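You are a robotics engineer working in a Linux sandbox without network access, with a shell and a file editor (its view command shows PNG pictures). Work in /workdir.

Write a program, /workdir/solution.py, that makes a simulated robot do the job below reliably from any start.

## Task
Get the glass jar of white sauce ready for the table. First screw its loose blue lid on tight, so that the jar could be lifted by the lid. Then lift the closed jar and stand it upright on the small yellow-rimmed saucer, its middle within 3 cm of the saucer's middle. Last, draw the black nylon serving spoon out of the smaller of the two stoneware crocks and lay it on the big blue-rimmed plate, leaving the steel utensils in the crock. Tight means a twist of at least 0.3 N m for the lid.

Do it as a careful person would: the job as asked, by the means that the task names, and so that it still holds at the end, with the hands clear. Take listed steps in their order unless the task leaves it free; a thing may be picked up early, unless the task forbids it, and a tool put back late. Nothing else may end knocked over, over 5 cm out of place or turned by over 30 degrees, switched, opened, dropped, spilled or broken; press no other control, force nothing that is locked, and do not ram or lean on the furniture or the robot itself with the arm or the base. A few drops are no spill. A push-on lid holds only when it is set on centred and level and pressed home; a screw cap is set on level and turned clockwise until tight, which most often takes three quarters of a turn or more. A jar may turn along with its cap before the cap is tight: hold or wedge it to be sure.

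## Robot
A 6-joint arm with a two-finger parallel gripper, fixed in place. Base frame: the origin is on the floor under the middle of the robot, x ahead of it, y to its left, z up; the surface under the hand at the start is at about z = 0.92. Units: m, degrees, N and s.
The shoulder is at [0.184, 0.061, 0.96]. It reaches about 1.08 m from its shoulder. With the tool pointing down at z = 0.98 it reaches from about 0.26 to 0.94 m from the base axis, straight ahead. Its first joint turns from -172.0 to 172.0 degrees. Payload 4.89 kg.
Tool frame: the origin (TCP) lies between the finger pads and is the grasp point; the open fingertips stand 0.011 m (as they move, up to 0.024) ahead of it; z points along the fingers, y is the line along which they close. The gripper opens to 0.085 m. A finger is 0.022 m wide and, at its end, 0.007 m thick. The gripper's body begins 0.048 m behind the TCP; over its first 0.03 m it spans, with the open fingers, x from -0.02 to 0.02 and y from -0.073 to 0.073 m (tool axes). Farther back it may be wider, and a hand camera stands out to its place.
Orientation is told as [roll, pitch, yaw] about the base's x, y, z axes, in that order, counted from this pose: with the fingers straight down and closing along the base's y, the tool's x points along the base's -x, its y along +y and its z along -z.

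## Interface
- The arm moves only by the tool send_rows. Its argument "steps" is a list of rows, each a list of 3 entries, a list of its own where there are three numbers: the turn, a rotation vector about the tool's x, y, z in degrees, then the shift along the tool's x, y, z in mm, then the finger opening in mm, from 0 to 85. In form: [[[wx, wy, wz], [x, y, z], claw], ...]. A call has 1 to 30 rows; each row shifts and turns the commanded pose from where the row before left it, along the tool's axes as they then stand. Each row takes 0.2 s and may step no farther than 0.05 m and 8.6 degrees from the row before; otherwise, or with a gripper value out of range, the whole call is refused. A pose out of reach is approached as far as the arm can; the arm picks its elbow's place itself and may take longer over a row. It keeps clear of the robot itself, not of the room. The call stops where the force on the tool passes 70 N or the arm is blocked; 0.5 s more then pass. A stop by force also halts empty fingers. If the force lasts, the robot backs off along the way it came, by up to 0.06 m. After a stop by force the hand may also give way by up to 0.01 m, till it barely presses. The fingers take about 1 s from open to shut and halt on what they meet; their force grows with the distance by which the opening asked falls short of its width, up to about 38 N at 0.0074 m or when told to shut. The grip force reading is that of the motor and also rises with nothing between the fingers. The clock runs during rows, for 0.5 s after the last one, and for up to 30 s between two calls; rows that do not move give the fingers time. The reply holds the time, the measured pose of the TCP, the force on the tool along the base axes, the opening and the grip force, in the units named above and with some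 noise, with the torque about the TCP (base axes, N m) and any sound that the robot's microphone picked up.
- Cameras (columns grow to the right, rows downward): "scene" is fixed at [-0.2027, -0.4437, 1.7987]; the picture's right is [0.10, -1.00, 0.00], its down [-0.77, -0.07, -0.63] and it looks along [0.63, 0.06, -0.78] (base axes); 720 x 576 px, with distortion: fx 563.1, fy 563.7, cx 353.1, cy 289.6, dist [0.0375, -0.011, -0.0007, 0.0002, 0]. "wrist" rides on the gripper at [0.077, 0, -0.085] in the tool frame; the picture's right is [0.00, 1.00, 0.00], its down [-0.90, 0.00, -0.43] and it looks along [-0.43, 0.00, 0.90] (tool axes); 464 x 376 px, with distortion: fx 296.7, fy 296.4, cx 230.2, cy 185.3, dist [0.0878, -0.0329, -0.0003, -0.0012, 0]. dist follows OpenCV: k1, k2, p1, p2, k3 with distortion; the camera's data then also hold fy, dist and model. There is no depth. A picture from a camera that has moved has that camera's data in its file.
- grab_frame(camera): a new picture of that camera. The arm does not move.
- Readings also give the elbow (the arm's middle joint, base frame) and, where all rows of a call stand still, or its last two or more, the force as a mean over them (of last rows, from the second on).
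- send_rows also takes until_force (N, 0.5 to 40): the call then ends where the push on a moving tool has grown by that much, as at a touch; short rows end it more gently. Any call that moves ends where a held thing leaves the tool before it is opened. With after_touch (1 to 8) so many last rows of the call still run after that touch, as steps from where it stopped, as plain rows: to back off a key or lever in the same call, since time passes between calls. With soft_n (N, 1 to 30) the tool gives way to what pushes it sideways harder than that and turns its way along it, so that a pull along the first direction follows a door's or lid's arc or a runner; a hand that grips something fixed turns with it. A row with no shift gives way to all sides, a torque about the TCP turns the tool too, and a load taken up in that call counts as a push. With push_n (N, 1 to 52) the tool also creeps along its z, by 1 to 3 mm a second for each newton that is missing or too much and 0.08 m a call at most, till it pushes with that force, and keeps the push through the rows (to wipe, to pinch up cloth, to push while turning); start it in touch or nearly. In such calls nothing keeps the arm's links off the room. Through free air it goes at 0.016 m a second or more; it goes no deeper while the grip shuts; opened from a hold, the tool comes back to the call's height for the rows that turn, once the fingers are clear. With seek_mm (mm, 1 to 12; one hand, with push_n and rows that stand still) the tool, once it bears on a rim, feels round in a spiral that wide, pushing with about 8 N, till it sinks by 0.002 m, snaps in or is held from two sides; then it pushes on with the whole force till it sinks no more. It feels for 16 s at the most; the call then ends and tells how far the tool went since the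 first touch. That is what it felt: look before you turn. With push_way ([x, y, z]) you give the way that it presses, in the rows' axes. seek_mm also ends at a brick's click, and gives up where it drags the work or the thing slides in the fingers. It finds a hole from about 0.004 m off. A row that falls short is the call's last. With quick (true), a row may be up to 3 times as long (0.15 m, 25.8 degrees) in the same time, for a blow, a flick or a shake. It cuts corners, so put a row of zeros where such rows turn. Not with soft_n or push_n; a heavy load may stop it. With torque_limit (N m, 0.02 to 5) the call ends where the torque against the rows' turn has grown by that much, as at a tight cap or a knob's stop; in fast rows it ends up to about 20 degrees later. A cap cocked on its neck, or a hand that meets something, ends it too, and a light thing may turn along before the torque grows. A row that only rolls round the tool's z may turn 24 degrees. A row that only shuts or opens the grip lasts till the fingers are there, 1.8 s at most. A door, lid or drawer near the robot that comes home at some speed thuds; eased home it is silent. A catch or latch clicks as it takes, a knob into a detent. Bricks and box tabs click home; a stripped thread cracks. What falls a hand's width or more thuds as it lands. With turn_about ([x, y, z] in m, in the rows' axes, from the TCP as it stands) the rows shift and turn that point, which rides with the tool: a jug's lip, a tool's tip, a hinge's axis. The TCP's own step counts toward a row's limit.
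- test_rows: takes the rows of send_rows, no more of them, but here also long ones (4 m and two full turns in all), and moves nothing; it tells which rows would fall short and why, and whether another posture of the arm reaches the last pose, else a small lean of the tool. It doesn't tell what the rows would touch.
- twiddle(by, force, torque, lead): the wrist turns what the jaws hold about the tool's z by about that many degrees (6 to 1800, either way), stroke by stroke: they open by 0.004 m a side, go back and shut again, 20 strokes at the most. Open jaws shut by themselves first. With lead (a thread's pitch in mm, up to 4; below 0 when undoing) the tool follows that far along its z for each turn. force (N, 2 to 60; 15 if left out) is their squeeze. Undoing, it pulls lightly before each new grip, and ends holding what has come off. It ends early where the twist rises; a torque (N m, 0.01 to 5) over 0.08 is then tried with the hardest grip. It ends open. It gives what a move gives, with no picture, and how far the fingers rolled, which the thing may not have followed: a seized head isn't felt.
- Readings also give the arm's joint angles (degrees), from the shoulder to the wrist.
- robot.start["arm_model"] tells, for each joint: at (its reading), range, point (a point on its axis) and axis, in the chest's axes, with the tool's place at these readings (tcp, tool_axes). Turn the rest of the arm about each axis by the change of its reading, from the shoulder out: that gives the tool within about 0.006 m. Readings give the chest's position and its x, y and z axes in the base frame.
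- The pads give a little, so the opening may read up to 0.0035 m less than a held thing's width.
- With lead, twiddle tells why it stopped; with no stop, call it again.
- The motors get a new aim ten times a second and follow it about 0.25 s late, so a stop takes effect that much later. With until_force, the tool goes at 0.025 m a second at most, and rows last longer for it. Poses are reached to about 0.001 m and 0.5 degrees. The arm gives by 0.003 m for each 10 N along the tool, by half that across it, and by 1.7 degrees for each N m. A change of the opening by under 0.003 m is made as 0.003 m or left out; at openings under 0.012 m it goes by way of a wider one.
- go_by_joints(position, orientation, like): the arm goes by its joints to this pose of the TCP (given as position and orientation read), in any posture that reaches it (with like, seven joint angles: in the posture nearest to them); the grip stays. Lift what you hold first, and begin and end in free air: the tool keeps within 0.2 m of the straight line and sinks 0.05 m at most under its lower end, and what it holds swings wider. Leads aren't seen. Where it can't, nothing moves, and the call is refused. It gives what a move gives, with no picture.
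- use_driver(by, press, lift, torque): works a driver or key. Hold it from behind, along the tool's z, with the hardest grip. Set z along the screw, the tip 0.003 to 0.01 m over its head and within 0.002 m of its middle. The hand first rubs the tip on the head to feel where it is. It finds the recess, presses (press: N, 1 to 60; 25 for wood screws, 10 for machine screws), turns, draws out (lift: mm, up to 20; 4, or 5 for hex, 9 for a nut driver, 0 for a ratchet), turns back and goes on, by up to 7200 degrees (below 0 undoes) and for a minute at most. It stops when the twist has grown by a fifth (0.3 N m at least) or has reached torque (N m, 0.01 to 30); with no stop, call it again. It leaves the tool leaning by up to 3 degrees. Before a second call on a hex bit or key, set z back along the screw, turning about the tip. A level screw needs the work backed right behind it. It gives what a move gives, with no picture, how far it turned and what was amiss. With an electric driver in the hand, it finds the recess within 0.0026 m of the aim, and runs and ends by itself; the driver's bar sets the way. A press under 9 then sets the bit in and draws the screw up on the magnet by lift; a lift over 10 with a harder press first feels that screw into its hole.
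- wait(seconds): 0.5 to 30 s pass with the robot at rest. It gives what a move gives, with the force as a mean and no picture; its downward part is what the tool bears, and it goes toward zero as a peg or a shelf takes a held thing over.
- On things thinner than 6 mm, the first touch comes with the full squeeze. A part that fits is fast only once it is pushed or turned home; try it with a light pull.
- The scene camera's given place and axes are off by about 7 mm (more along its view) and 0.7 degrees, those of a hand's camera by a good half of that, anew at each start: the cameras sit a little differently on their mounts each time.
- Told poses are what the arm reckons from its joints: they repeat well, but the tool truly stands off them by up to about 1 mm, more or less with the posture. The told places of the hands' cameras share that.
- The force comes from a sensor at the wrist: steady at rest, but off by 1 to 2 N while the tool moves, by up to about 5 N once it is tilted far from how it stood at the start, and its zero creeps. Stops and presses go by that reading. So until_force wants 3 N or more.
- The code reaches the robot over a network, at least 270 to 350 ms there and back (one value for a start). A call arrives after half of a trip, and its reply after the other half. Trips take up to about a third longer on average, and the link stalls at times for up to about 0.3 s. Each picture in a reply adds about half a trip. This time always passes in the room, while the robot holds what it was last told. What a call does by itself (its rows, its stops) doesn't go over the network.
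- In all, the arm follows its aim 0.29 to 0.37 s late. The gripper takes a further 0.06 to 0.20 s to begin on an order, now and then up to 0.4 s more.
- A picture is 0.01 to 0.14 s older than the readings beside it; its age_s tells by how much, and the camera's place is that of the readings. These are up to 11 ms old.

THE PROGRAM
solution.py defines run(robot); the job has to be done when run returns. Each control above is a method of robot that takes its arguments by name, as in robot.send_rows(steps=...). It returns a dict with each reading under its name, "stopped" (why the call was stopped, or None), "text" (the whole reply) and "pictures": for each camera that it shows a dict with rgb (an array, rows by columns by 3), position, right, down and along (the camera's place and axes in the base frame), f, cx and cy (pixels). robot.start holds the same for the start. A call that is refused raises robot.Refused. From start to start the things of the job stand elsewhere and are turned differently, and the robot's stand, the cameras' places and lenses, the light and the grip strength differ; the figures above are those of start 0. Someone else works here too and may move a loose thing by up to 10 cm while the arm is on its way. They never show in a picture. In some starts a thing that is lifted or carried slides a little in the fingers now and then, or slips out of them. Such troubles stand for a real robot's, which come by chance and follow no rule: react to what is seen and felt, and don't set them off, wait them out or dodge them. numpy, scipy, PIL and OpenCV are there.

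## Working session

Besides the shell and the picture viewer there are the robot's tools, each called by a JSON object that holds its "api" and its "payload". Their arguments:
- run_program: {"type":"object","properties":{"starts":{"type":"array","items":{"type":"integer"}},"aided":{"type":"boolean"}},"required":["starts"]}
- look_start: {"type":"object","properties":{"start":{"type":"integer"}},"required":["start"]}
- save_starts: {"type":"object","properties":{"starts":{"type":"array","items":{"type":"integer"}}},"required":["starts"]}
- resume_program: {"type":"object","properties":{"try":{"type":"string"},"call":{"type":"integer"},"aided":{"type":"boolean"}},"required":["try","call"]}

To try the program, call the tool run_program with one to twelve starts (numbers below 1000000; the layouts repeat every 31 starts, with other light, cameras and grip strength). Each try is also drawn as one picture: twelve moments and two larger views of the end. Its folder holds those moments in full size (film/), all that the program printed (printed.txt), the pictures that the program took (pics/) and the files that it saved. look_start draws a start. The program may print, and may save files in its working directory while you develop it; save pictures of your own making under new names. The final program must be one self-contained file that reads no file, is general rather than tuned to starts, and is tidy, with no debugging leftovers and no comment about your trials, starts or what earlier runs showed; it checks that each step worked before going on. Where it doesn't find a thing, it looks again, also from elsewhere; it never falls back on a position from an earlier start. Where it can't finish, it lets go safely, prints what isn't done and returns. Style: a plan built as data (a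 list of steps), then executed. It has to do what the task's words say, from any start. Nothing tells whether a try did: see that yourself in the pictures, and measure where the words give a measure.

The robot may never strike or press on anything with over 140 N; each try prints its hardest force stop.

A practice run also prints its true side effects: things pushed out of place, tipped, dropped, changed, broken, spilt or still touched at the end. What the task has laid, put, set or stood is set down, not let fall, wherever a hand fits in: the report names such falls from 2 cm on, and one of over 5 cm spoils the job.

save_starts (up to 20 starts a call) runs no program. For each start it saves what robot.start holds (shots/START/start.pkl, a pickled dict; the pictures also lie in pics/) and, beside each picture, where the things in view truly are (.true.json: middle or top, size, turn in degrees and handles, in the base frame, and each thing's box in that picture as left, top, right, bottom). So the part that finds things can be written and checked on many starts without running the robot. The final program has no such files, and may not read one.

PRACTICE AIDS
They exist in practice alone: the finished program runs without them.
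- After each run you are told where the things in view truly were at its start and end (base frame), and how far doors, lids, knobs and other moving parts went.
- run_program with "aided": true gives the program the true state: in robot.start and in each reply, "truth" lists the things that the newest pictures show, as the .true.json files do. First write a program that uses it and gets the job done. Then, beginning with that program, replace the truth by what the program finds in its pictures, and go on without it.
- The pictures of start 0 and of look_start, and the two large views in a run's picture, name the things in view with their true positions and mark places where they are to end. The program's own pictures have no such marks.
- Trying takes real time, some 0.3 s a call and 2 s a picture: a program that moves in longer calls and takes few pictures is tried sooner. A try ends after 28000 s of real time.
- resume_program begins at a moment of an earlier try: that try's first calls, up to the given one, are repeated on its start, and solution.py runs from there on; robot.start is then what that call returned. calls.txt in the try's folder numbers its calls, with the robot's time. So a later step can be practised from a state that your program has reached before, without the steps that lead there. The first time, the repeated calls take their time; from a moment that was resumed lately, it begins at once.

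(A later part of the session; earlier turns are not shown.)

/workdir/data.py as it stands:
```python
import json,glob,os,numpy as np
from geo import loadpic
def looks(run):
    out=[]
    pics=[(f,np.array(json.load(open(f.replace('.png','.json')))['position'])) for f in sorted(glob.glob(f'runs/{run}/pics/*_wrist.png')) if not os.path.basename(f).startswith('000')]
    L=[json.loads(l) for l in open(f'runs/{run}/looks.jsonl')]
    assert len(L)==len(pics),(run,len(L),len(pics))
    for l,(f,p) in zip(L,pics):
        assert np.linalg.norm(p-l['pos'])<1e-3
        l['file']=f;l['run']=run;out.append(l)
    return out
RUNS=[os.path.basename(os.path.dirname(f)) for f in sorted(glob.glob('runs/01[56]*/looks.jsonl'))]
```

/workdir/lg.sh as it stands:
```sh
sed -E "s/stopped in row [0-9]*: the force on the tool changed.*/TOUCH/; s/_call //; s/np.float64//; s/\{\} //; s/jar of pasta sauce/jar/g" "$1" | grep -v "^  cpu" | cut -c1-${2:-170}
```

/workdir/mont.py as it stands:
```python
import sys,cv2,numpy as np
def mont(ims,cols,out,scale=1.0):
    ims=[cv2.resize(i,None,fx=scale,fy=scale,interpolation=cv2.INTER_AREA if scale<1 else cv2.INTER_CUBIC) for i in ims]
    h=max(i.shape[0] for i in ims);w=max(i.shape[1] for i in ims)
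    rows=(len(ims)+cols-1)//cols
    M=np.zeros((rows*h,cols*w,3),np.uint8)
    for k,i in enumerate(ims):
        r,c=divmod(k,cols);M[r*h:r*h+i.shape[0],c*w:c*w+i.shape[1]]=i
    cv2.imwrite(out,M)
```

```bash
cd /workdir; for s in 182 175; do echo "=== $s"; ./lg.sh runs/043_start$s/log.txt 140 | sed -n '/FORCED/,$p' | grep -v "moved copper\|moved poppy\|moved slotted\|test_rows" | head -64; done
```

```text
=== 182
FORCED DROP ['draw_spoon', 'g'] 21 23
SETBACK Setback('forced drop')
    1 t 87.7 p [0.5114, -0.65, 1.3369] F [2.0, -0.4, -1.2] Tz -0.17 w 0.0 25.7 j7 18.4
    1 t 89.4 p [0.5114, -0.6501, 1.3369] F [2.1, -0.6, -1.7] Tz -0.16 w 0.04 0.1 j7 18.4
    5 t 91.5 p [0.4311, -0.5932, 1.3554] F [2.1, -0.7, -1.4] Tz -0.15 w 0.04 0.0 j7 15.6
    1 t 92.6 p [0.431, -0.5929, 1.3553] F [1.8, -1.1, -1.2] Tz -0.08 w 0.04 0.0 j7 15.6
STEP take hold of the black spoon
    9 t 95.9 p [0.5496, -0.4455, 1.2677] F [1.3, -1.2, -0.3] Tz -0.1 w 0.04 0.0 j7 -6.0
    approach option 0 of 2 cpu 0.0
     moved serving spoon [0.685, -0.626, 1.077] [0.672, -0.591, 1.08] 152.0 64
  look ['look_into_crock', 'grip_spoon', 'g']
    7 t 99.1 p [0.4988, -0.5187, 1.2674] F [1.6, -1.3, 0.8] Tz 0.04 w 0.04 0.0 j7 -38.8
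    approach option 0 of 2 cpu 0.0
  look ['look_into_crock', 'grip_spoon', 'g']
    7 t 102.4 p [0.4848, -0.606, 1.2668] F [1.4, -0.9, 1.0] Tz 0.13 w 0.04 0.1 j7 -80.1
    approach option 0 of 2 cpu 0.0
  look ['look_into_crock', 'grip_spoon', 'g']
      spoon 0.81 [ 0.622 -0.567  1.195] [-0.42  0.18  0.89] [0.55 0.83 0.09]
      spoon 0.39 [ 0.649 -0.555  1.193] [-0.27  0.28  0.92] [-0.91  0.22 -0.34]
      spoon 0.33 [ 0.714 -0.536  1.207] [0.08 0.37 0.92] [-0.94  0.33 -0.05]
    1 t 104.9 p [0.4848, -0.6058, 1.267] F [1.7, -1.1, 1.1] Tz 0.16 w 0.04 0.0 j7 -80.0
    23 t 112.3 p [0.6211, -0.4155, 1.2129] F [1.0, 0.6, -2.0] Tz -0.28 w 0.04 0.0 j7 50.7
    approach option 2 of 11 cpu 0.9
    5 t 114.3 p [0.6323, -0.4884, 1.181] F [0.8, 1.0, -2.3] Tz -0.29 w 0.04 0.0 j7 47.3
     moved serving spoon [0.672, -0.591, 1.08] [0.671, -0.594, 1.08] 154.0 64
  look ['grip_spoon', 'g', 'run']
      spoon 0.66 [ 0.623 -0.567  1.194] [-0.37  0.19  0.91] [ 0.46  0.89 -0.  ]
    3 t 116.6 p [0.6316, -0.5245, 1.1606] F [1.6, 0.9, -2.1] Tz -0.37 w 0.04 0.0 j7 35.6
    {'until_force': 5} 11 t 119.8 p [0.6416, -0.568, 1.1507] F [1.3, 0.5, -3.0] Tz -0.32 w 0.04 0.2 j7 34.6 the forearm leant on something, 
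    1 t 122.2 p [0.6414, -0.5687, 1.1496] F [1.1, 0.4, -2.3] Tz -0.37 w 0.0104 31.5 j7 34.7 the forearm leant on something, up to 35 N harde
STEP draw the spoon out of the crock
    22 t 127.8 p [0.5642, -0.4293, 1.3078] F [1.5, 1.3, -4.2] Tz -0.38 w 0.0101 31.8 j7 21.8 the forearm leant on something, up to 33 N hard
    8 t 130.4 p [0.4723, -0.3112, 1.3075] F [1.8, 1.4, -4.7] Tz -0.41 w 0.0101 31.6 j7 21.5 hardest press of base, trunk or arm so far: 35 N
STEP have the spoon in the hand
STEP lay the spoon on the plate
    30 t 139.1 p [0.6678, -0.1948, 1.1363] F [0.6, 0.8, -0.3] Tz 0.14 w 0.0101 31.7 j7 1.3 hardest press of base, trunk or arm so far: 35 N
    4 t 140.9 p [0.6748, -0.1882, 1.0779] F [0.7, 1.0, -0.5] Tz 0.18 w 0.0101 31.8 j7 -1.4 hardest press of base, trunk or arm so far: 35 N
    approach option 6 of 36 cpu 0.7
     moved serving spoon [0.671, -0.594, 1.08] [0.666, -0.605, 1.076] -175.0 61
  look ['sight', 'lay_spoon_on_plate', 'g']
      locate PLATE 0.59 [ 0.6507 -0.1544] err [-0.3  0.6]
    5 t 143.4 p [0.6746, -0.1879, 1.0372] F [0.7, 1.2, -0.3] Tz 0.18 w 0.0101 32.3 j7 -1.4 hardest press of base, trunk or arm so far: 35 N
    {'until_force': 3} 30 t 149.0 p [0.6735, -0.1889, 0.9741] F [0.4, 1.4, 0.1] Tz 0.15 w 0.0101 32.2 j7 -1.5 hardest press of base, trunk o
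    1 t 150.8 p [0.6729, -0.1878, 0.9742] F [0.3, 1.4, 0.7] Tz 0.14 w 0.014 0.2 j7 -1.5 hardest press of base, trunk or arm so far: 35 N
    1 t 152.2 p [0.6729, -0.1878, 0.9742] F [0.5, 1.3, 0.6] Tz 0.15 w 0.022 0.0 j7 -1.5 hardest press of base, trunk or arm so far: 35 N
    1 t 153.7 p [0.6729, -0.1878, 0.9742] F [0.2, 1.2, 0.7] Tz 0.13 w 0.032 0.1 j7 -1.5 hardest press of base, trunk or arm so far: 35 N
    11 t 156.9 p [0.675, -0.2266, 1.0206] F [0.6, 1.1, 0.2] Tz 0.14 w 0.032 0.0 j7 -3.7 hardest press of base, trunk or arm so far: 35 N
    8 t 159.5 p [0.6748, -0.2266, 1.1305] F [0.7, 1.2, -0.2] Tz 0.15 w 0.032 0.0 j7 -3.6 hardest press of base, trunk or arm so far: 35 N
    1 t 161.5 p [0.6748, -0.2267, 1.1304] F [0.7, 1.2, -0.2] Tz 0.15 w 0.0853 0.0 j7 -3.7 hardest press of base, trunk or arm so far: 35 N
STEP check the spoon on the plate
    7 t 164.2 p [0.6977, -0.1924, 1.1646] F [0.0, 0.4, 0.0] Tz 0.01 w 0.0853 0.1 j7 9.4 hardest press of base, trunk or arm so far: 35 N
    approach option 0 of 54 cpu 0.0
  look ['sight', 'sight_from_above', 'look_on_plate']
      locate PLATE 0.72 [ 0.6535 -0.1569] err [ 2.5 -1.9]
      onplate True [ 0.642 -0.125] -56 err 480 119 [0.666, -0.605, 1.076]
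=== 175
FORCED DROP ['draw_spoon', 'g'] 16 24
SETBACK Setback('forced drop')
    1 t 90.5 p [0.5141, -0.7673, 1.302] F [2.2, -1.5, 1.9] Tz -0.07 w 0.0 35.8 j7 13.5
    1 t 92.3 p [0.5141, -0.7673, 1.3024] F [1.9, -1.9, 2.3] Tz 0.0 w 0.0401 0.1 j7 13.5
    6 t 94.5 p [0.4337, -0.7136, 1.3278] F [1.6, -1.6, 2.0] Tz 0.0 w 0.0401 0.1 j7 10.0
    1 t 95.7 p [0.4337, -0.7136, 1.328] F [1.9, -1.7, 2.4] Tz -0.03 w 0.0401 0.0 j7 10.0
STEP take hold of the black spoon
    9 t 98.9 p [0.5166, -0.5506, 1.2676] F [0.1, -1.0, 1.7] Tz 0.03 w 0.0401 0.0 j7 -12.9
    approach option 0 of 2 cpu 0.0
     moved serving spoon [0.649, -0.732, 1.077] [0.635, -0.718, 1.078] -164.0 63
  look ['look_into_crock', 'grip_spoon', 'g']
    7 t 102.2 p [0.4661, -0.6238, 1.2687] F [1.8, -1.4, 1.6] Tz 0.04 w 0.0401 0.2 j7 -45.9
    approach option 0 of 2 cpu 0.0
  look ['look_into_crock', 'grip_spoon', 'g']
    7 t 105.5 p [0.4527, -0.712, 1.2683] F [2.8, -1.5, 1.9] Tz 0.2 w 0.0401 0.1 j7 -86.9
    approach option 0 of 2 cpu 0.0
  look ['look_into_crock', 'grip_spoon', 'g']
      spoon 0.90 [ 0.578 -0.736  1.192] [-0.46 -0.08  0.88] [-0.02  1.    0.08]
      spoon 0.56 [ 0.59  -0.75   1.183] [-0.29 -0.4   0.87] [-0.7   0.71  0.09]
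      spoon 0.43 [ 0.572 -0.714  1.188] [-0.43 -0.15  0.89] [-0.53  0.84 -0.12]
    1 t 108.1 p [0.4527, -0.7121, 1.2681] F [2.2, -1.6, 1.8] Tz 0.21 w 0.0401 0.2 j7 -86.8
    19 t 113.8 p [0.5525, -0.5925, 1.2475] F [-0.3, 0.3, 1.3] Tz -0.05 w 0.0401 0.1 j7 42.1
    approach option 0 of 2 cpu 0.3
    5 t 115.9 p [0.5746, -0.6544, 1.2015] F [-0.9, 0.3, 1.6] Tz 0.02 w 0.0401 0.3 j7 41.2
  look ['grip_spoon', 'g', 'run']
      spoon 0.76 [ 0.578 -0.735  1.191] [-0.43 -0.13  0.89] [-0.03  0.99  0.12]
    2 t 118.0 p [0.5799, -0.6747, 1.2051] F [-10.5, 14.9, 38.5] Tz 0.33 w 0.0411 3.8 j7 40.0
SETBACK Setback('the arm did not get where it was sent (it fell short)')
    1 t 119.2 p [0.5797, -0.6749, 1.2043] F [-10.6, 14.4, 37.9] Tz 0.37 w 0.0425 4.2 j7 40.0
    6 t 121.4 p [0.5562, -0.6094, 1.2414] F [-0.8, -0.6, 0.8] Tz 0.02 w 0.0401 0.0 j7 40.1
STEP take hold of the black spoon
    11 t 125.3 p [0.5174, -0.5506, 1.2676] F [0.8, -0.8, 2.0] Tz -0.05 w 0.0401 0.1 j7 -12.4
    approach option 0 of 2 cpu 0.0
     moved serving spoon [0.635, -0.719, 1.078] [0.64, -0.728, 1.079] -157.0 65
  look ['look_into_crock', 'grip_spoon', 'g']
    7 t 128.6 p [0.4674, -0.6238, 1.2673] F [1.8, -1.2, 1.9] Tz 0.02 w 0.0401 0.1 j7 -45.4
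    approach option 0 of 2 cpu 0.0
  look ['look_into_crock', 'grip_spoon', 'g']
    7 t 131.8 p [0.4533, -0.7122, 1.2668] F [2.6, -1.6, 1.9] Tz 0.21 w 0.0401 0.1 j7 -86.9
    approach option 0 of 2 cpu 0.0
  look ['look_into_crock', 'grip_spoon', 'g']
      spoon 0.91 [ 0.587 -0.752  1.192] [-0.43 -0.13  0.89] [-0.01  0.99  0.15]
      spoon 0.57 [ 0.611 -0.77   1.187] [ 0.03 -0.56  0.83] [0.96 0.23 0.13]
      spoon 0.42 [ 0.578 -0.729  1.192] [-0.31 -0.4   0.86] [-0.73  0.69  0.05]
    1 t 134.4 p [0.4535, -0.712, 1.267] F [2.4, -1.5, 1.9] Tz 0.18 w 0.0401 0.1 j7 -86.9
    19 t 140.2 p [0.5655, -0.613, 1.2573] F [-1.3, 0.2, 1.3] Tz 0.08 w 0.0401 0.1 j7 42.8
    approach option 0 of 2 cpu 0.3
    5 t 142.2 p [0.5852, -0.6714, 1.2062] F [-0.5, -0.1, 1.2] Tz -0.01 w 0.0401 0.1 j7 41.9
  look ['grip_spoon', 'g', 'run']
      spoon 0.75 [ 0.586 -0.751  1.192] [-0.41 -0.17  0.9 ] [-0.02  0.98  0.18]
    2 t 144.3 p [0.593, -0.6983, 1.1822] F [-0.8, 0.7, 1.0] Tz -0.02 w 0.0401 0.0 j7 40.4
    {'until_force': 5} 10 t 146.5 p [0.5978, -0.7136, 1.1703] F [-0.9, 0.2, 2.1] Tz 0.02 w 0.0401 0.1 j7 40.2 TOUCH
SETBACK Setback('the fingers met something on the way to the spoon')
    1 t 147.7 p [0.5976, -0.7128, 1.1696] F [-1.1, 0.6, 2.7] Tz 0.03 w 0.0401 0.1 j7 40.2
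    6 t 149.9 p [0.5727, -0.6428, 1.235] F [-1.0, -0.8, 0.3] Tz 0.05 w 0.0401 0.0 j7 41.1
    1 t 151.2 p [0.5727, -0.6429, 1.2352] F [-0.9, -0.5, 0.4] Tz 0.04 w 0.0401 0.1 j7 41.1
STEP take hold of the black spoon
    11 t 155.2 p [0.5174, -0.5499, 1.267] F [0.3, -1.4, 1.8] Tz 0.05 w 0.0401 0.0 j7 -12.8
    approach option 0 of 2 cpu 0.1
  look ['look_into_crock', 'grip_spoon', 'g']
    7 t 158.5 p [0.4671, -0.6237, 1.2664] F [1.7, -1.2, 1.9] Tz 0.02 w 0.0401 0.0 j7 -45.7
    approach option 0 of 2 cpu 0.0
  look ['look_into_crock', 'grip_spoon', 'g']
    7 t 161.8 p [0.4536, -0.711, 1.2663] F [2.4, -1.6, 1.5] Tz 0.2 w 0.0401 0.1 j7 -87.0
```

```bash
cd /workdir && python3 - <<'EOF'
import cv2
from data import looks
from mont import mont
ims=[]
for run in ('043_start182','043_start175','043_start179'):
    L=[l for l in looks(run) if 'grip_spoon' in l['stack']][4:8]
    for l in L:
        im=cv2.imread(l['file']);cv2.putText(im,run[-3:]+' '+l['file'].split('/')[-1][:3],(5,20),0,0.6,(0,0,255),2);ims.append(im)
mont(ims,4,'/tmp/m.png')
EOF
```

```text
(no output)
```

View /tmp/m.png

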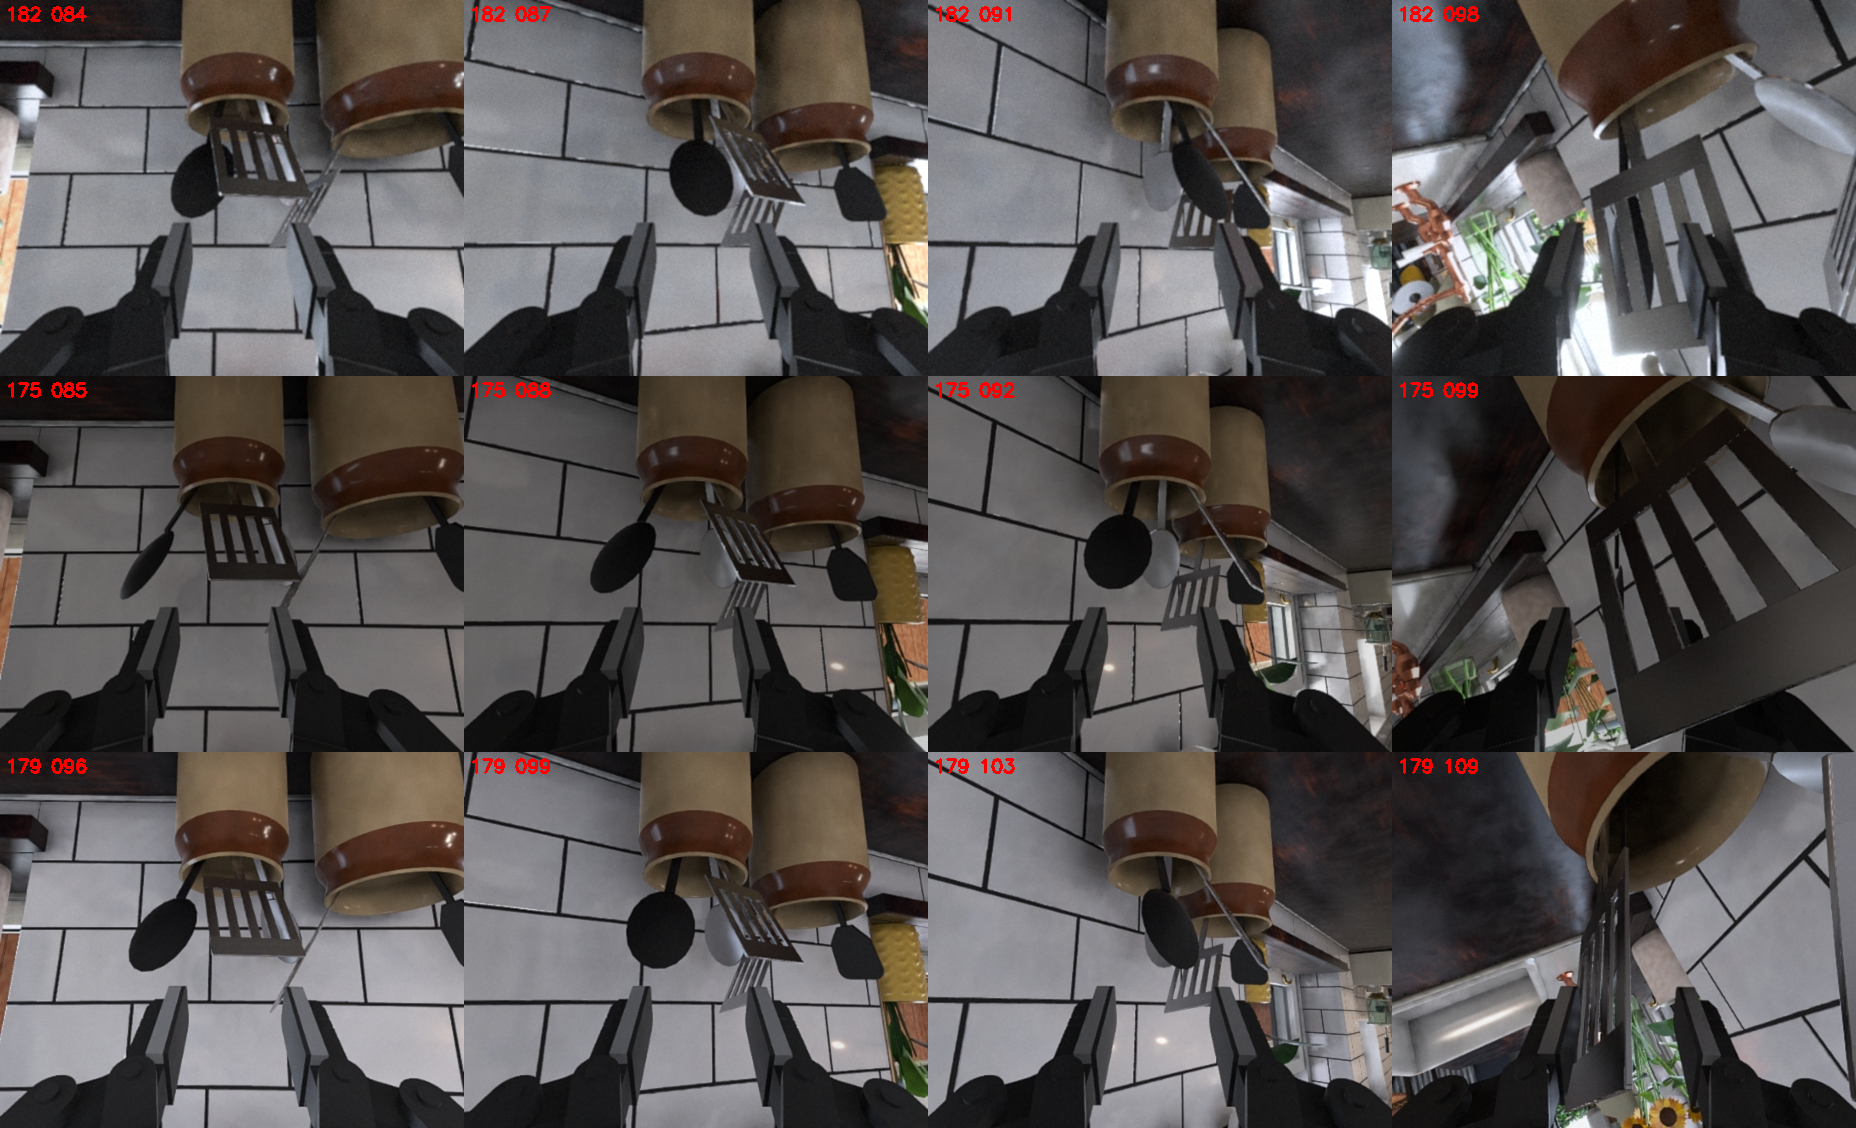

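```bash
cd /workdir && grep -H "spoon.*slipped\|spoon.*no longer" runs/*/printed.txt | grep -v "^runs/04[1-3]" | cut -c1-140; echo; for s in 181 180 184; do echo "=== $s"; ./lg.sh runs/043_start$s/log.txt 135 | sed -n '/FORCED/,$p' | grep -v "moved copper\|moved poppy\|test_rows\|  look \|approach option 0\|^    [0-9]* t .*w 0.08" | head -$([ $s = 184 ] && echo 90 || echo 26); done
```

```text
runs/023_start32/printed.txt:lay the spoon on the plate: the held thing slipped out of the fingers
runs/025_start43/printed.txt:take hold of the black spoon: the spoon is no longer in the crock
runs/025_start44/printed.txt:take hold of the black spoon: the spoon is no longer in the crock
runs/025_start46/printed.txt:lay the spoon on the plate: the held thing slipped out of the fingers
runs/026_start43/printed.txt:have the spoon in the hand: the held thing slipped out of the fingers
runs/026_start45/printed.txt:take hold of the black spoon: the spoon is no longer in the crock
runs/026_start45/printed.txt:take hold of the black spoon: the spoon is no longer in the crock
runs/026_start45/printed.txt:take hold of the black spoon: the spoon is no longer in the crock
runs/026_start45/printed.txt:take hold of the black spoon: the spoon is no longer in the crock
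runs/026_start49/printed.txt:take hold of the black spoon: the spoon is no longer in the crock
runs/026_start49/printed.txt:take hold of the black spoon: the spoon is no longer in the crock
runs/026_start49/printed.txt:have the spoon in the hand: the held thing slipped out of the fingers
runs/026_start63/printed.txt:lay the spoon on the plate: the held thing slipped out of the fingers
runs/027_start68/printed.txt:take hold of the black spoon: the spoon is no longer in the crock
runs/027_start68/printed.txt:take hold of the black spoon: the spoon is no longer in the crock
runs/039_start27/printed.txt:lay the spoon on the plate: the held thing slipped out of the fingers
runs/039_start27/printed.txt:take hold of the black spoon: the spoon is no longer in the crock

=== 181
FORCED DROP ['approach', '_ap2'] 13 32
SETBACK Setback('forced drop')
    1 t 96.2 p [0.4288, -0.3901, 1.2247] F [0.2, -1.4, 0.9] Tz 0.07 w 0.0 23.1 j7 -40.1
    1 t 97.8 p [0.4288, -0.3901, 1.2247] F [0.3, -1.3, 1.1] Tz 0.08 w 0.04 0.2 j7 -40.1
    6 t 99.9 p [0.3749, -0.4134, 1.3057] F [0.4, -0.8, 1.1] Tz 0.03 w 0.04 0.0 j7 -48.1
    1 t 101.0 p [0.3752, -0.413, 1.3059] F [0.7, -0.6, 0.9] Tz 0.03 w 0.04 0.1 j7 -48.1
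STEP have the spoon in the hand
     moved serving spoon [0.579, -0.661, 1.077] [0.501, -0.446, 0.924] -35.0 0
     moved slotted turner [0.564, -0.611, 1.073] [0.572, -0.608, 1.075] 108.0 65
      locate PLATE 0.75 [ 0.4282 -0.2006] err [ 1.2 -2.6]
      onplate False [0.501, -0.446, 0.924]
      lying 0.46 [ 0.501 -0.447] -36 err 1 -1 [0.501, -0.446, 0.924]
      lying 0.44 [ 0.501 -0.447] -36 err 1 -1 [0.501, -0.446, 0.924]
    1 t 119.5 p [0.4629, -0.4104, 1.2256] F [-0.1, 0.3, 1.2] Tz 0.0 w 0.0357 0.0 j7 -14.8
    24 t 126.7 p [0.4883, -0.4381, 0.9949] F [-0.8, 0.0, 0.4] Tz 0.01 w 0.0357 0.0 j7 158.0
    approach option 4 of 40 cpu 0.8
    {'until_force': 4} 19 t 131.5 p [0.4891, -0.4385, 0.9428] F [-0.2, -0.3, 0.7] Tz 0.03 w 0.036 0.0 j7 158.0 TOUCH
    1 t 132.6 p [0.489, -0.4384, 0.9458] F [-0.4, 0.0, -0.2] Tz -0.02 w 0.036 0.0 j7 158.0
    1 t 134.2 p [0.4891, -0.4385, 0.9459] F [-0.4, -0.2, -0.1] Tz -0.02 w 0.0099 28.9 j7 158.0
    5 t 136.1 p [0.4888, -0.4383, 1.0065] F [-0.3, 0.2, -0.6] Tz -0.02 w 0.0099 28.5 j7 158.0
STEP lay the spoon on the plate
    18 t 141.9 p [0.3901, -0.1792, 1.0858] F [0.6, -0.4, -0.5] Tz 0.0 w 0.0099 28.7 j7 159.2
     moved serving spoon [0.501, -0.446, 0.924] [0.403, -0.186, 1.065] -29.0 3
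      locate PLATE 0.67 [ 0.4233 -0.198 ] err [-3.7  0. ]
    5 t 144.3 p [0.3901, -0.179, 1.0456] F [-0.6, 0.1, 0.4] Tz 0.01 w 0.0099 28.0 j7 159.1
    {'until_force': 3} 30 t 150.3 p [0.3907, -0.1792, 0.973] F [-0.2, -0.6, -0.1] Tz -0.01 w 0.0099 28.9 j7 159.1 TOUCH
=== 180
FORCED DROP ['go', 'draw_spoon'] 7 8
SETBACK Setback('forced drop')
    1 t 116.5 p [0.3793, -0.5741, 1.336] F [0.4, 3.2, 6.1] Tz -0.37 w 0.0 18.0 j7 12.6
    1 t 118.2 p [0.3793, -0.5741, 1.336] F [0.4, 2.8, 5.7] Tz -0.34 w 0.0399 0.0 j7 12.6
    6 t 120.4 p [0.2975, -0.5196, 1.354] F [1.1, 2.8, 5.8] Tz -0.38 w 0.0399 0.1 j7 2.3
    1 t 121.5 p [0.2977, -0.5197, 1.354] F [0.9, 3.1, 5.6] Tz -0.42 w 0.0399 0.0 j7 2.2
STEP take hold of the black spoon
    10 t 124.8 p [0.5146, -0.4795, 1.2666] F [-1.0, 1.9, 5.2] Tz -0.05 w 0.0399 0.1 j7 -11.0
     moved serving spoon [0.649, -0.661, 1.077] [0.282, -0.488, 0.924] 151.0 0
    7 t 128.1 p [0.4656, -0.5543, 1.2675] F [-0.7, 1.6, 2.3] Tz -0.09 w 0.0399 0.2 j7 -44.5
    7 t 131.4 p [0.4518, -0.6419, 1.2662] F [0.2, 1.5, 0.2] Tz -0.13 w 0.0399 0.1 j7 -86.5
      spoon 0.35 [ 0.681 -0.58   1.207] [0.13 0.25 0.96] [-0.64  0.76 -0.11]
      spoon 0.31 [ 0.753 -0.592  1.186] [0.6  0.21 0.77] [ 0.78  0.05 -0.62]
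      spoon 0.34 [ 0.622 -0.543  1.182] [-0.32  0.3   0.9 ] [0.83 0.55 0.11]
SETBACK Setback('the spoon is no longer in the crock')
    1 t 133.9 p [0.4519, -0.6418, 1.2662] F [0.2, 0.9, 0.3] Tz -0.07 w 0.0399 0.1 j7 -86.4
    5 t 135.8 p [0.3742, -0.6476, 1.3289] F [0.1, 1.0, 0.1] Tz -0.04 w 0.0399 0.2 j7 -97.0
    1 t 137.0 p [0.3743, -0.6475, 1.3294] F [0.2, 0.7, 0.4] Tz -0.04 w 0.0399 0.1 j7 -97.0
STEP have the spoon in the hand
      locate PLATE 0.76 [ 0.4656 -0.299 ] err [1.6 1. ]
      onplate False [0.282, -0.488, 0.924]
      lying 0.25 [ 0.531 -0.18 ] -46 err 396 163 [0.282, -0.488, 0.924]
      lying 0.27 [ 0.627 -0.242] -122 err 424 87 [0.282, -0.488, 0.924]
      lying 0.24 [ 0.622 -0.251] -122 err 414 87 [0.282, -0.488, 0.924]
     moved slotted turner [0.636, -0.611, 1.073] [0.778, -0.545, 1.092] -150.0 59
      lying 0.24 [ 0.592 -0.299] 104 err 363 -47 [0.282, -0.488, 0.924]
=== 184
FORCED DROP ['approach', '_ap2'] 17 33
SETBACK Setback('forced drop')
    1 t 106.2 p [0.5546, -0.4577, 1.2018] F [0.1, -0.1, -0.2] Tz -0.01 w 0.0 23.1 j7 -16.1
STEP have the spoon in the hand
     moved serving spoon [0.685, -0.696, 1.077] [0.598, -0.508, 0.924] -14.0 0
      locate PLATE 0.75 [ 0.5592 -0.3522] err [0.2 0.8]
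      onplate False [0.598, -0.508, 0.924]
      lying 0.53 [ 0.597 -0.509] -14 err 1 0 [0.598, -0.508, 0.924]
      lying 0.52 [ 0.597 -0.509] -14 err 1 0 [0.598, -0.508, 0.924]
    1 t 127.0 p [0.5546, -0.4773, 1.2251] F [-0.1, 0.4, -0.1] Tz 0.01 w 0.0355 0.1 j7 -19.3
    8 t 134.7 p [0.6141, -0.5125, 0.9982] F [0.1, -0.9, -0.1] Tz 0.06 w 0.0355 0.1 j7 -41.5
    approach option 21 of 40 cpu 3.6
    {'until_force': 4} 19 t 139.5 p [0.6148, -0.5131, 0.9456] F [0.2, -0.6, -0.3] Tz 0.06 w 0.0355 0.3 j7 -41.5 TOUCH
    1 t 140.7 p [0.6147, -0.513, 0.9487] F [-0.6, -0.7, -0.6] Tz 0.05 w 0.0355 0.0 j7 -41.5
    1 t 142.5 p [0.6148, -0.513, 0.9486] F [-0.6, -0.8, -0.6] Tz 0.04 w 0.0099 29.0 j7 -41.5
    4 t 144.2 p [0.615, -0.5128, 1.0081] F [-0.2, 0.2, -1.1] Tz 0.01 w 0.0099 28.7 j7 -41.5
STEP lay the spoon on the plate
    12 t 148.4 p [0.5814, -0.4193, 1.0528] F [-0.4, -0.4, -0.4] Tz 0.07 w 0.0 23.7 j7 -51.2 stopped in row 7: the held thing left the t
SETBACK Setback('the held thing slipped out of the fingers')
    1 t 149.5 p [0.5814, -0.4194, 1.0529] F [-0.4, -0.4, -0.5] Tz 0.06 w 0.0 23.4 j7 -51.3
STEP have the spoon in the hand
     moved serving spoon [0.598, -0.508, 0.924] [0.581, -0.466, 0.946] 7.0 4
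      locate PLATE 0.75 [ 0.5588 -0.3522] err [-0.2  0.8]
      onplate False [0.581, -0.466, 0.946]
      lying 0.43 [ 0.589 -0.465] 8 err 8 1 [0.581, -0.466, 0.946]
      lying 0.46 [ 0.589 -0.467] 8 err 8 1 [0.581, -0.466, 0.946]
    1 t 171.3 p [0.5366, -0.4614, 1.2248] F [-0.7, -0.5, -0.3] Tz 0.0 w 0.0365 0.0 j7 -52.2
    28 t 178.3 p [0.6145, -0.4639, 0.9959] F [0.0, -0.6, 0.6] Tz -0.01 w 0.0365 0.0 j7 121.2
    {'until_force': 4} 19 t 181.8 p [0.6144, -0.4644, 0.9647] F [-0.2, 0.0, 0.0] Tz 0.0 w 0.0365 0.3 j7 121.1 TOUCH
    1 t 183.0 p [0.6146, -0.4641, 0.9678] F [-0.8, -0.9, -0.3] Tz -0.03 w 0.0365 0.1 j7 121.1
    1 t 184.8 p [0.6143, -0.4636, 0.9705] F [0.0, 1.4, 5.8] Tz -0.03 w 0.0 18.3 j7 121.2
SETBACK Setback('the fingers did not get hold of the spoon')
STEP have the spoon in the hand
     moved serving spoon [0.581, -0.466, 0.946] [0.581, -0.472, 0.945] 9.0 0
      locate PLATE 0.75 [ 0.5605 -0.3537] err [-0.5  0.3]
      onplate False [0.581, -0.472, 0.945]
    approach option 8 of 36 cpu 1.2
      lying 0.46 [ 0.587 -0.477] 10 err 8 1 [0.581, -0.472, 0.945]
      lying 0.42 [ 0.585 -0.481] 10 err 10 1 [0.581, -0.472, 0.945]
    1 t 209.8 p [0.5891, -0.4238, 1.2243] F [-0.4, -0.2, -1.0] Tz 0.01 w 0.0365 0.1 j7 41.6
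    15 t 214.3 p [0.4522, -0.5038, 0.9946] F [-1.0, 0.2, 0.0] Tz 0.0 w 0.0365 0.0 j7 105.8
    approach option 8 of 40 cpu 0.1
    {'until_force': 4} 19 t 218.6 p [0.4527, -0.5041, 0.9515] F [-0.7, -0.6, 0.3] Tz 0.01 w 0.0365 0.2 j7 105.8 TOUCH
    1 t 219.8 p [0.4525, -0.5041, 0.955] F [-0.2, 0.9, -1.3] Tz 0.01 w 0.0365 0.1 j7 105.8
    1 t 221.6 p [0.4525, -0.5041, 0.9549] F [-0.2, 0.9, -1.1] Tz 0.02 w 0.0 21.0 j7 105.8
SETBACK Setback('the fingers did not get hold of the spoon')
STEP have the spoon in the hand
     moved serving spoon [0.581, -0.472, 0.945] [0.58, -0.481, 0.924] 6.0 0
      locate PLATE 0.75 [ 0.56   -0.3564] err [-1.  -2.4]
      onplate False [0.58, -0.481, 0.924]
    approach option 8 of 36 cpu 1.2
      lying 0.52 [ 0.581 -0.483] 6 err 2 0 [0.58, -0.481, 0.924]
      lying 0.59 [ 0.581 -0.483] 6 err 2 0 [0.58, -0.481, 0.924]
    1 t 246.3 p [0.5806, -0.4302, 1.2248] F [0.2, -0.4, 0.1] Tz 0.01 w 0.036 0.0 j7 38.9
    16 t 251.1 p [0.4467, -0.4971, 0.9948] F [0.3, 0.2, -0.2] Tz 0.01 w 0.036 0.1 j7 109.7
    approach option 8 of 40 cpu 0.3
    {'until_force': 4} 19 t 256.0 p [0.4469, -0.497, 0.9431] F [-0.6, 0.9, 0.7] Tz 0.01 w 0.036 0.0 j7 109.8 TOUCH
    1 t 257.2 p [0.4469, -0.4972, 0.9464] F [0.1, 0.0, -1.2] Tz -0.01 w 0.036 0.0 j7 109.8
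    1 t 258.9 p [0.4469, -0.4971, 0.9464] F [0.2, -0.1, -1.1] Tz -0.01 w 0.0179 29.1 j7 109.7
    4 t 260.7 p [0.4465, -0.4967, 1.0057] F [-0.3, -0.3, -1.6] Tz 0.0 w 0.0179 29.0 j7 109.8
STEP lay the spoon on the plate
    17 t 266.0 p [0.4266, -0.2615, 1.0802] F [-0.8, -0.9, -1.9] Tz -0.01 w 0.0179 29.3 j7 162.3
     moved serving spoon [0.58, -0.481, 0.924] [0.537, -0.34, 1.054] -36.0 2
      locate PLATE 0.17 None 
    11 t 270.2 p [0.3366, -0.2704, 1.0802] F [0.0, 0.1, -0.8] Tz 0.0 w 0.0179 28.9 j7 150.1
     moved serving spoon [0.537, -0.34, 1.054] [0.447, -0.349, 1.054] -36.0 2
      locate PLATE 0.12 None 
    15 t 277.4 p [0.4919, -0.3038, 1.0799] F [-0.4, -0.5, -1.4] Tz 0.0 w 0.0179 28.5 j7 145.0
    approach option 2 of 18 cpu 0.8
     moved serving spoon [0.447, -0.349, 1.054] [0.622, -0.34, 1.054] -16.0 1
      locate PLATE 0.65 [ 0.5593 -0.3526] err [-1.7  1.4]
    11 t 281.6 p [0.4259, -0.2578, 1.08] F [0.5, 0.0, -1.1] Tz 0.01 w 0.0179 29.0 j7 162.5
     moved serving spoon [0.622, -0.34, 1.054] [0.536, -0.336, 1.055] -36.0 1
      locate PLATE 0.17 None 
    30 t 291.2 p [0.4423, -0.2101, 1.1698] F [-0.1, -0.5, -0.5] Tz 0.01 w 0.0179 29.2 j7 43.0
    30 t 298.1 p [0.4544, -0.1531, 1.1708] F [-0.1, -0.1, -1.8] Tz -0.02 w 0.0179 29.0 j7 -97.2
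    18 t 302.7 p [0.4567, -0.1282, 1.0805] F [-0.5, 0.3, -0.9] Tz 0.01 w 0.0179 28.5 j7 -160.1
    approach option 1 of 18 cpu 0.6
     moved serving spoon [0.536, -0.336, 1.055] [0.532, -0.24, 1.041] -56.0 7
      locate PLATE 0.12 None 
    30 t 312.0 p [0.4596, -0.2286, 1.1698] F [-0.2, 0.2, -1.4] Tz 0.0 w 0.0179 28.6 j7 -46.8
    30 t 319.0 p [0.4283, -0.3562, 1.1692] F [-0.2, 0.0, -0.9] Tz 0.02 w 0.0179 28.4 j7 85.9
    15 t 323.0 p [0.4091, -0.3982, 1.0798] F [0.0, -0.5, -0.9] Tz 0.02 w 0.0179 28.5 j7 131.4
    approach option 2 of 18 cpu 0.7
     moved serving spoon [0.532, -0.24, 1.041] [0.536, -0.434, 1.028] -16.0 12
      locate PLATE 0.47 [ 0.5576 -0.3543] err [-3.4 -0.3]
    16 t 328.2 p [0.4232, -0.2592, 1.0796] F [0.1, -0.3, -0.6] Tz 0.0 w 0.0179 28.8 j7 162.6
     moved serving spoon [0.536, -0.434, 1.028] [0.529, -0.336, 1.02] -36.0 15
      locate PLATE 0.17 None 
SETBACK Setback('the plate is not where it was')
```

```bash
cd /workdir && python3 - <<'EOF'
import cv2,glob
from data import looks
from mont import mont
ims=[]
def add(run,key,a,b):
    for l in [l for l in looks(run) if key in l['stack']][a:b]:
        im=cv2.imread(l['file']);cv2.putText(im,run[-3:]+' '+l['file'].split('/')[-1][:3],(5,20),0,0.6,(0,0,255),2);ims.append(im)
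add('040_start27','grip_spoon',3,4);add('040_start27','lay_spoon_on_plate',0,1);add('043_start182','lay_spoon_on_plate',0,1);add('043_start182','look_on_plate',0,1)
for run,ks in(('043_start181',(6,7,8,9)),('043_start176',(3,4,5,11))):
  fs=sorted(glob.glob(f'runs/{run}/film/*.png'))
  for k in ks:
    im=cv2.imread(fs[k]);h,w=im.shape[:2];im=cv2.resize(im[:,max(0,(w-h*464//376)//2):][:,:h*464//376],(464,376));cv2.putText(im,run[-3:]+' '+fs[k].split('/')[-1],(5,20),0,0.6,(0,0,255),2);ims.append(im)
mont(ims,4,'/tmp/m.png')
EOF
./lg.sh runs/043_start181/log.txt 135 | grep -n "moved slotted\|FORCED\|leant\|STEP"
```

```text
1:STEP find the things
38:STEP calibrate the hand's camera
64:STEP take hold of the black spoon
88:STEP draw the spoon out of the crock
91:STEP have the spoon in the hand
92:STEP lay the spoon on the plate
93:FORCED DROP ['approach', '_ap2'] 13 32
99:STEP have the spoon in the hand
104:     moved slotted turner [0.564, -0.611, 1.073] [0.572, -0.608, 1.075] 108.0 65
124:STEP lay the spoon on the plate
138:STEP check the spoon on the plate
```

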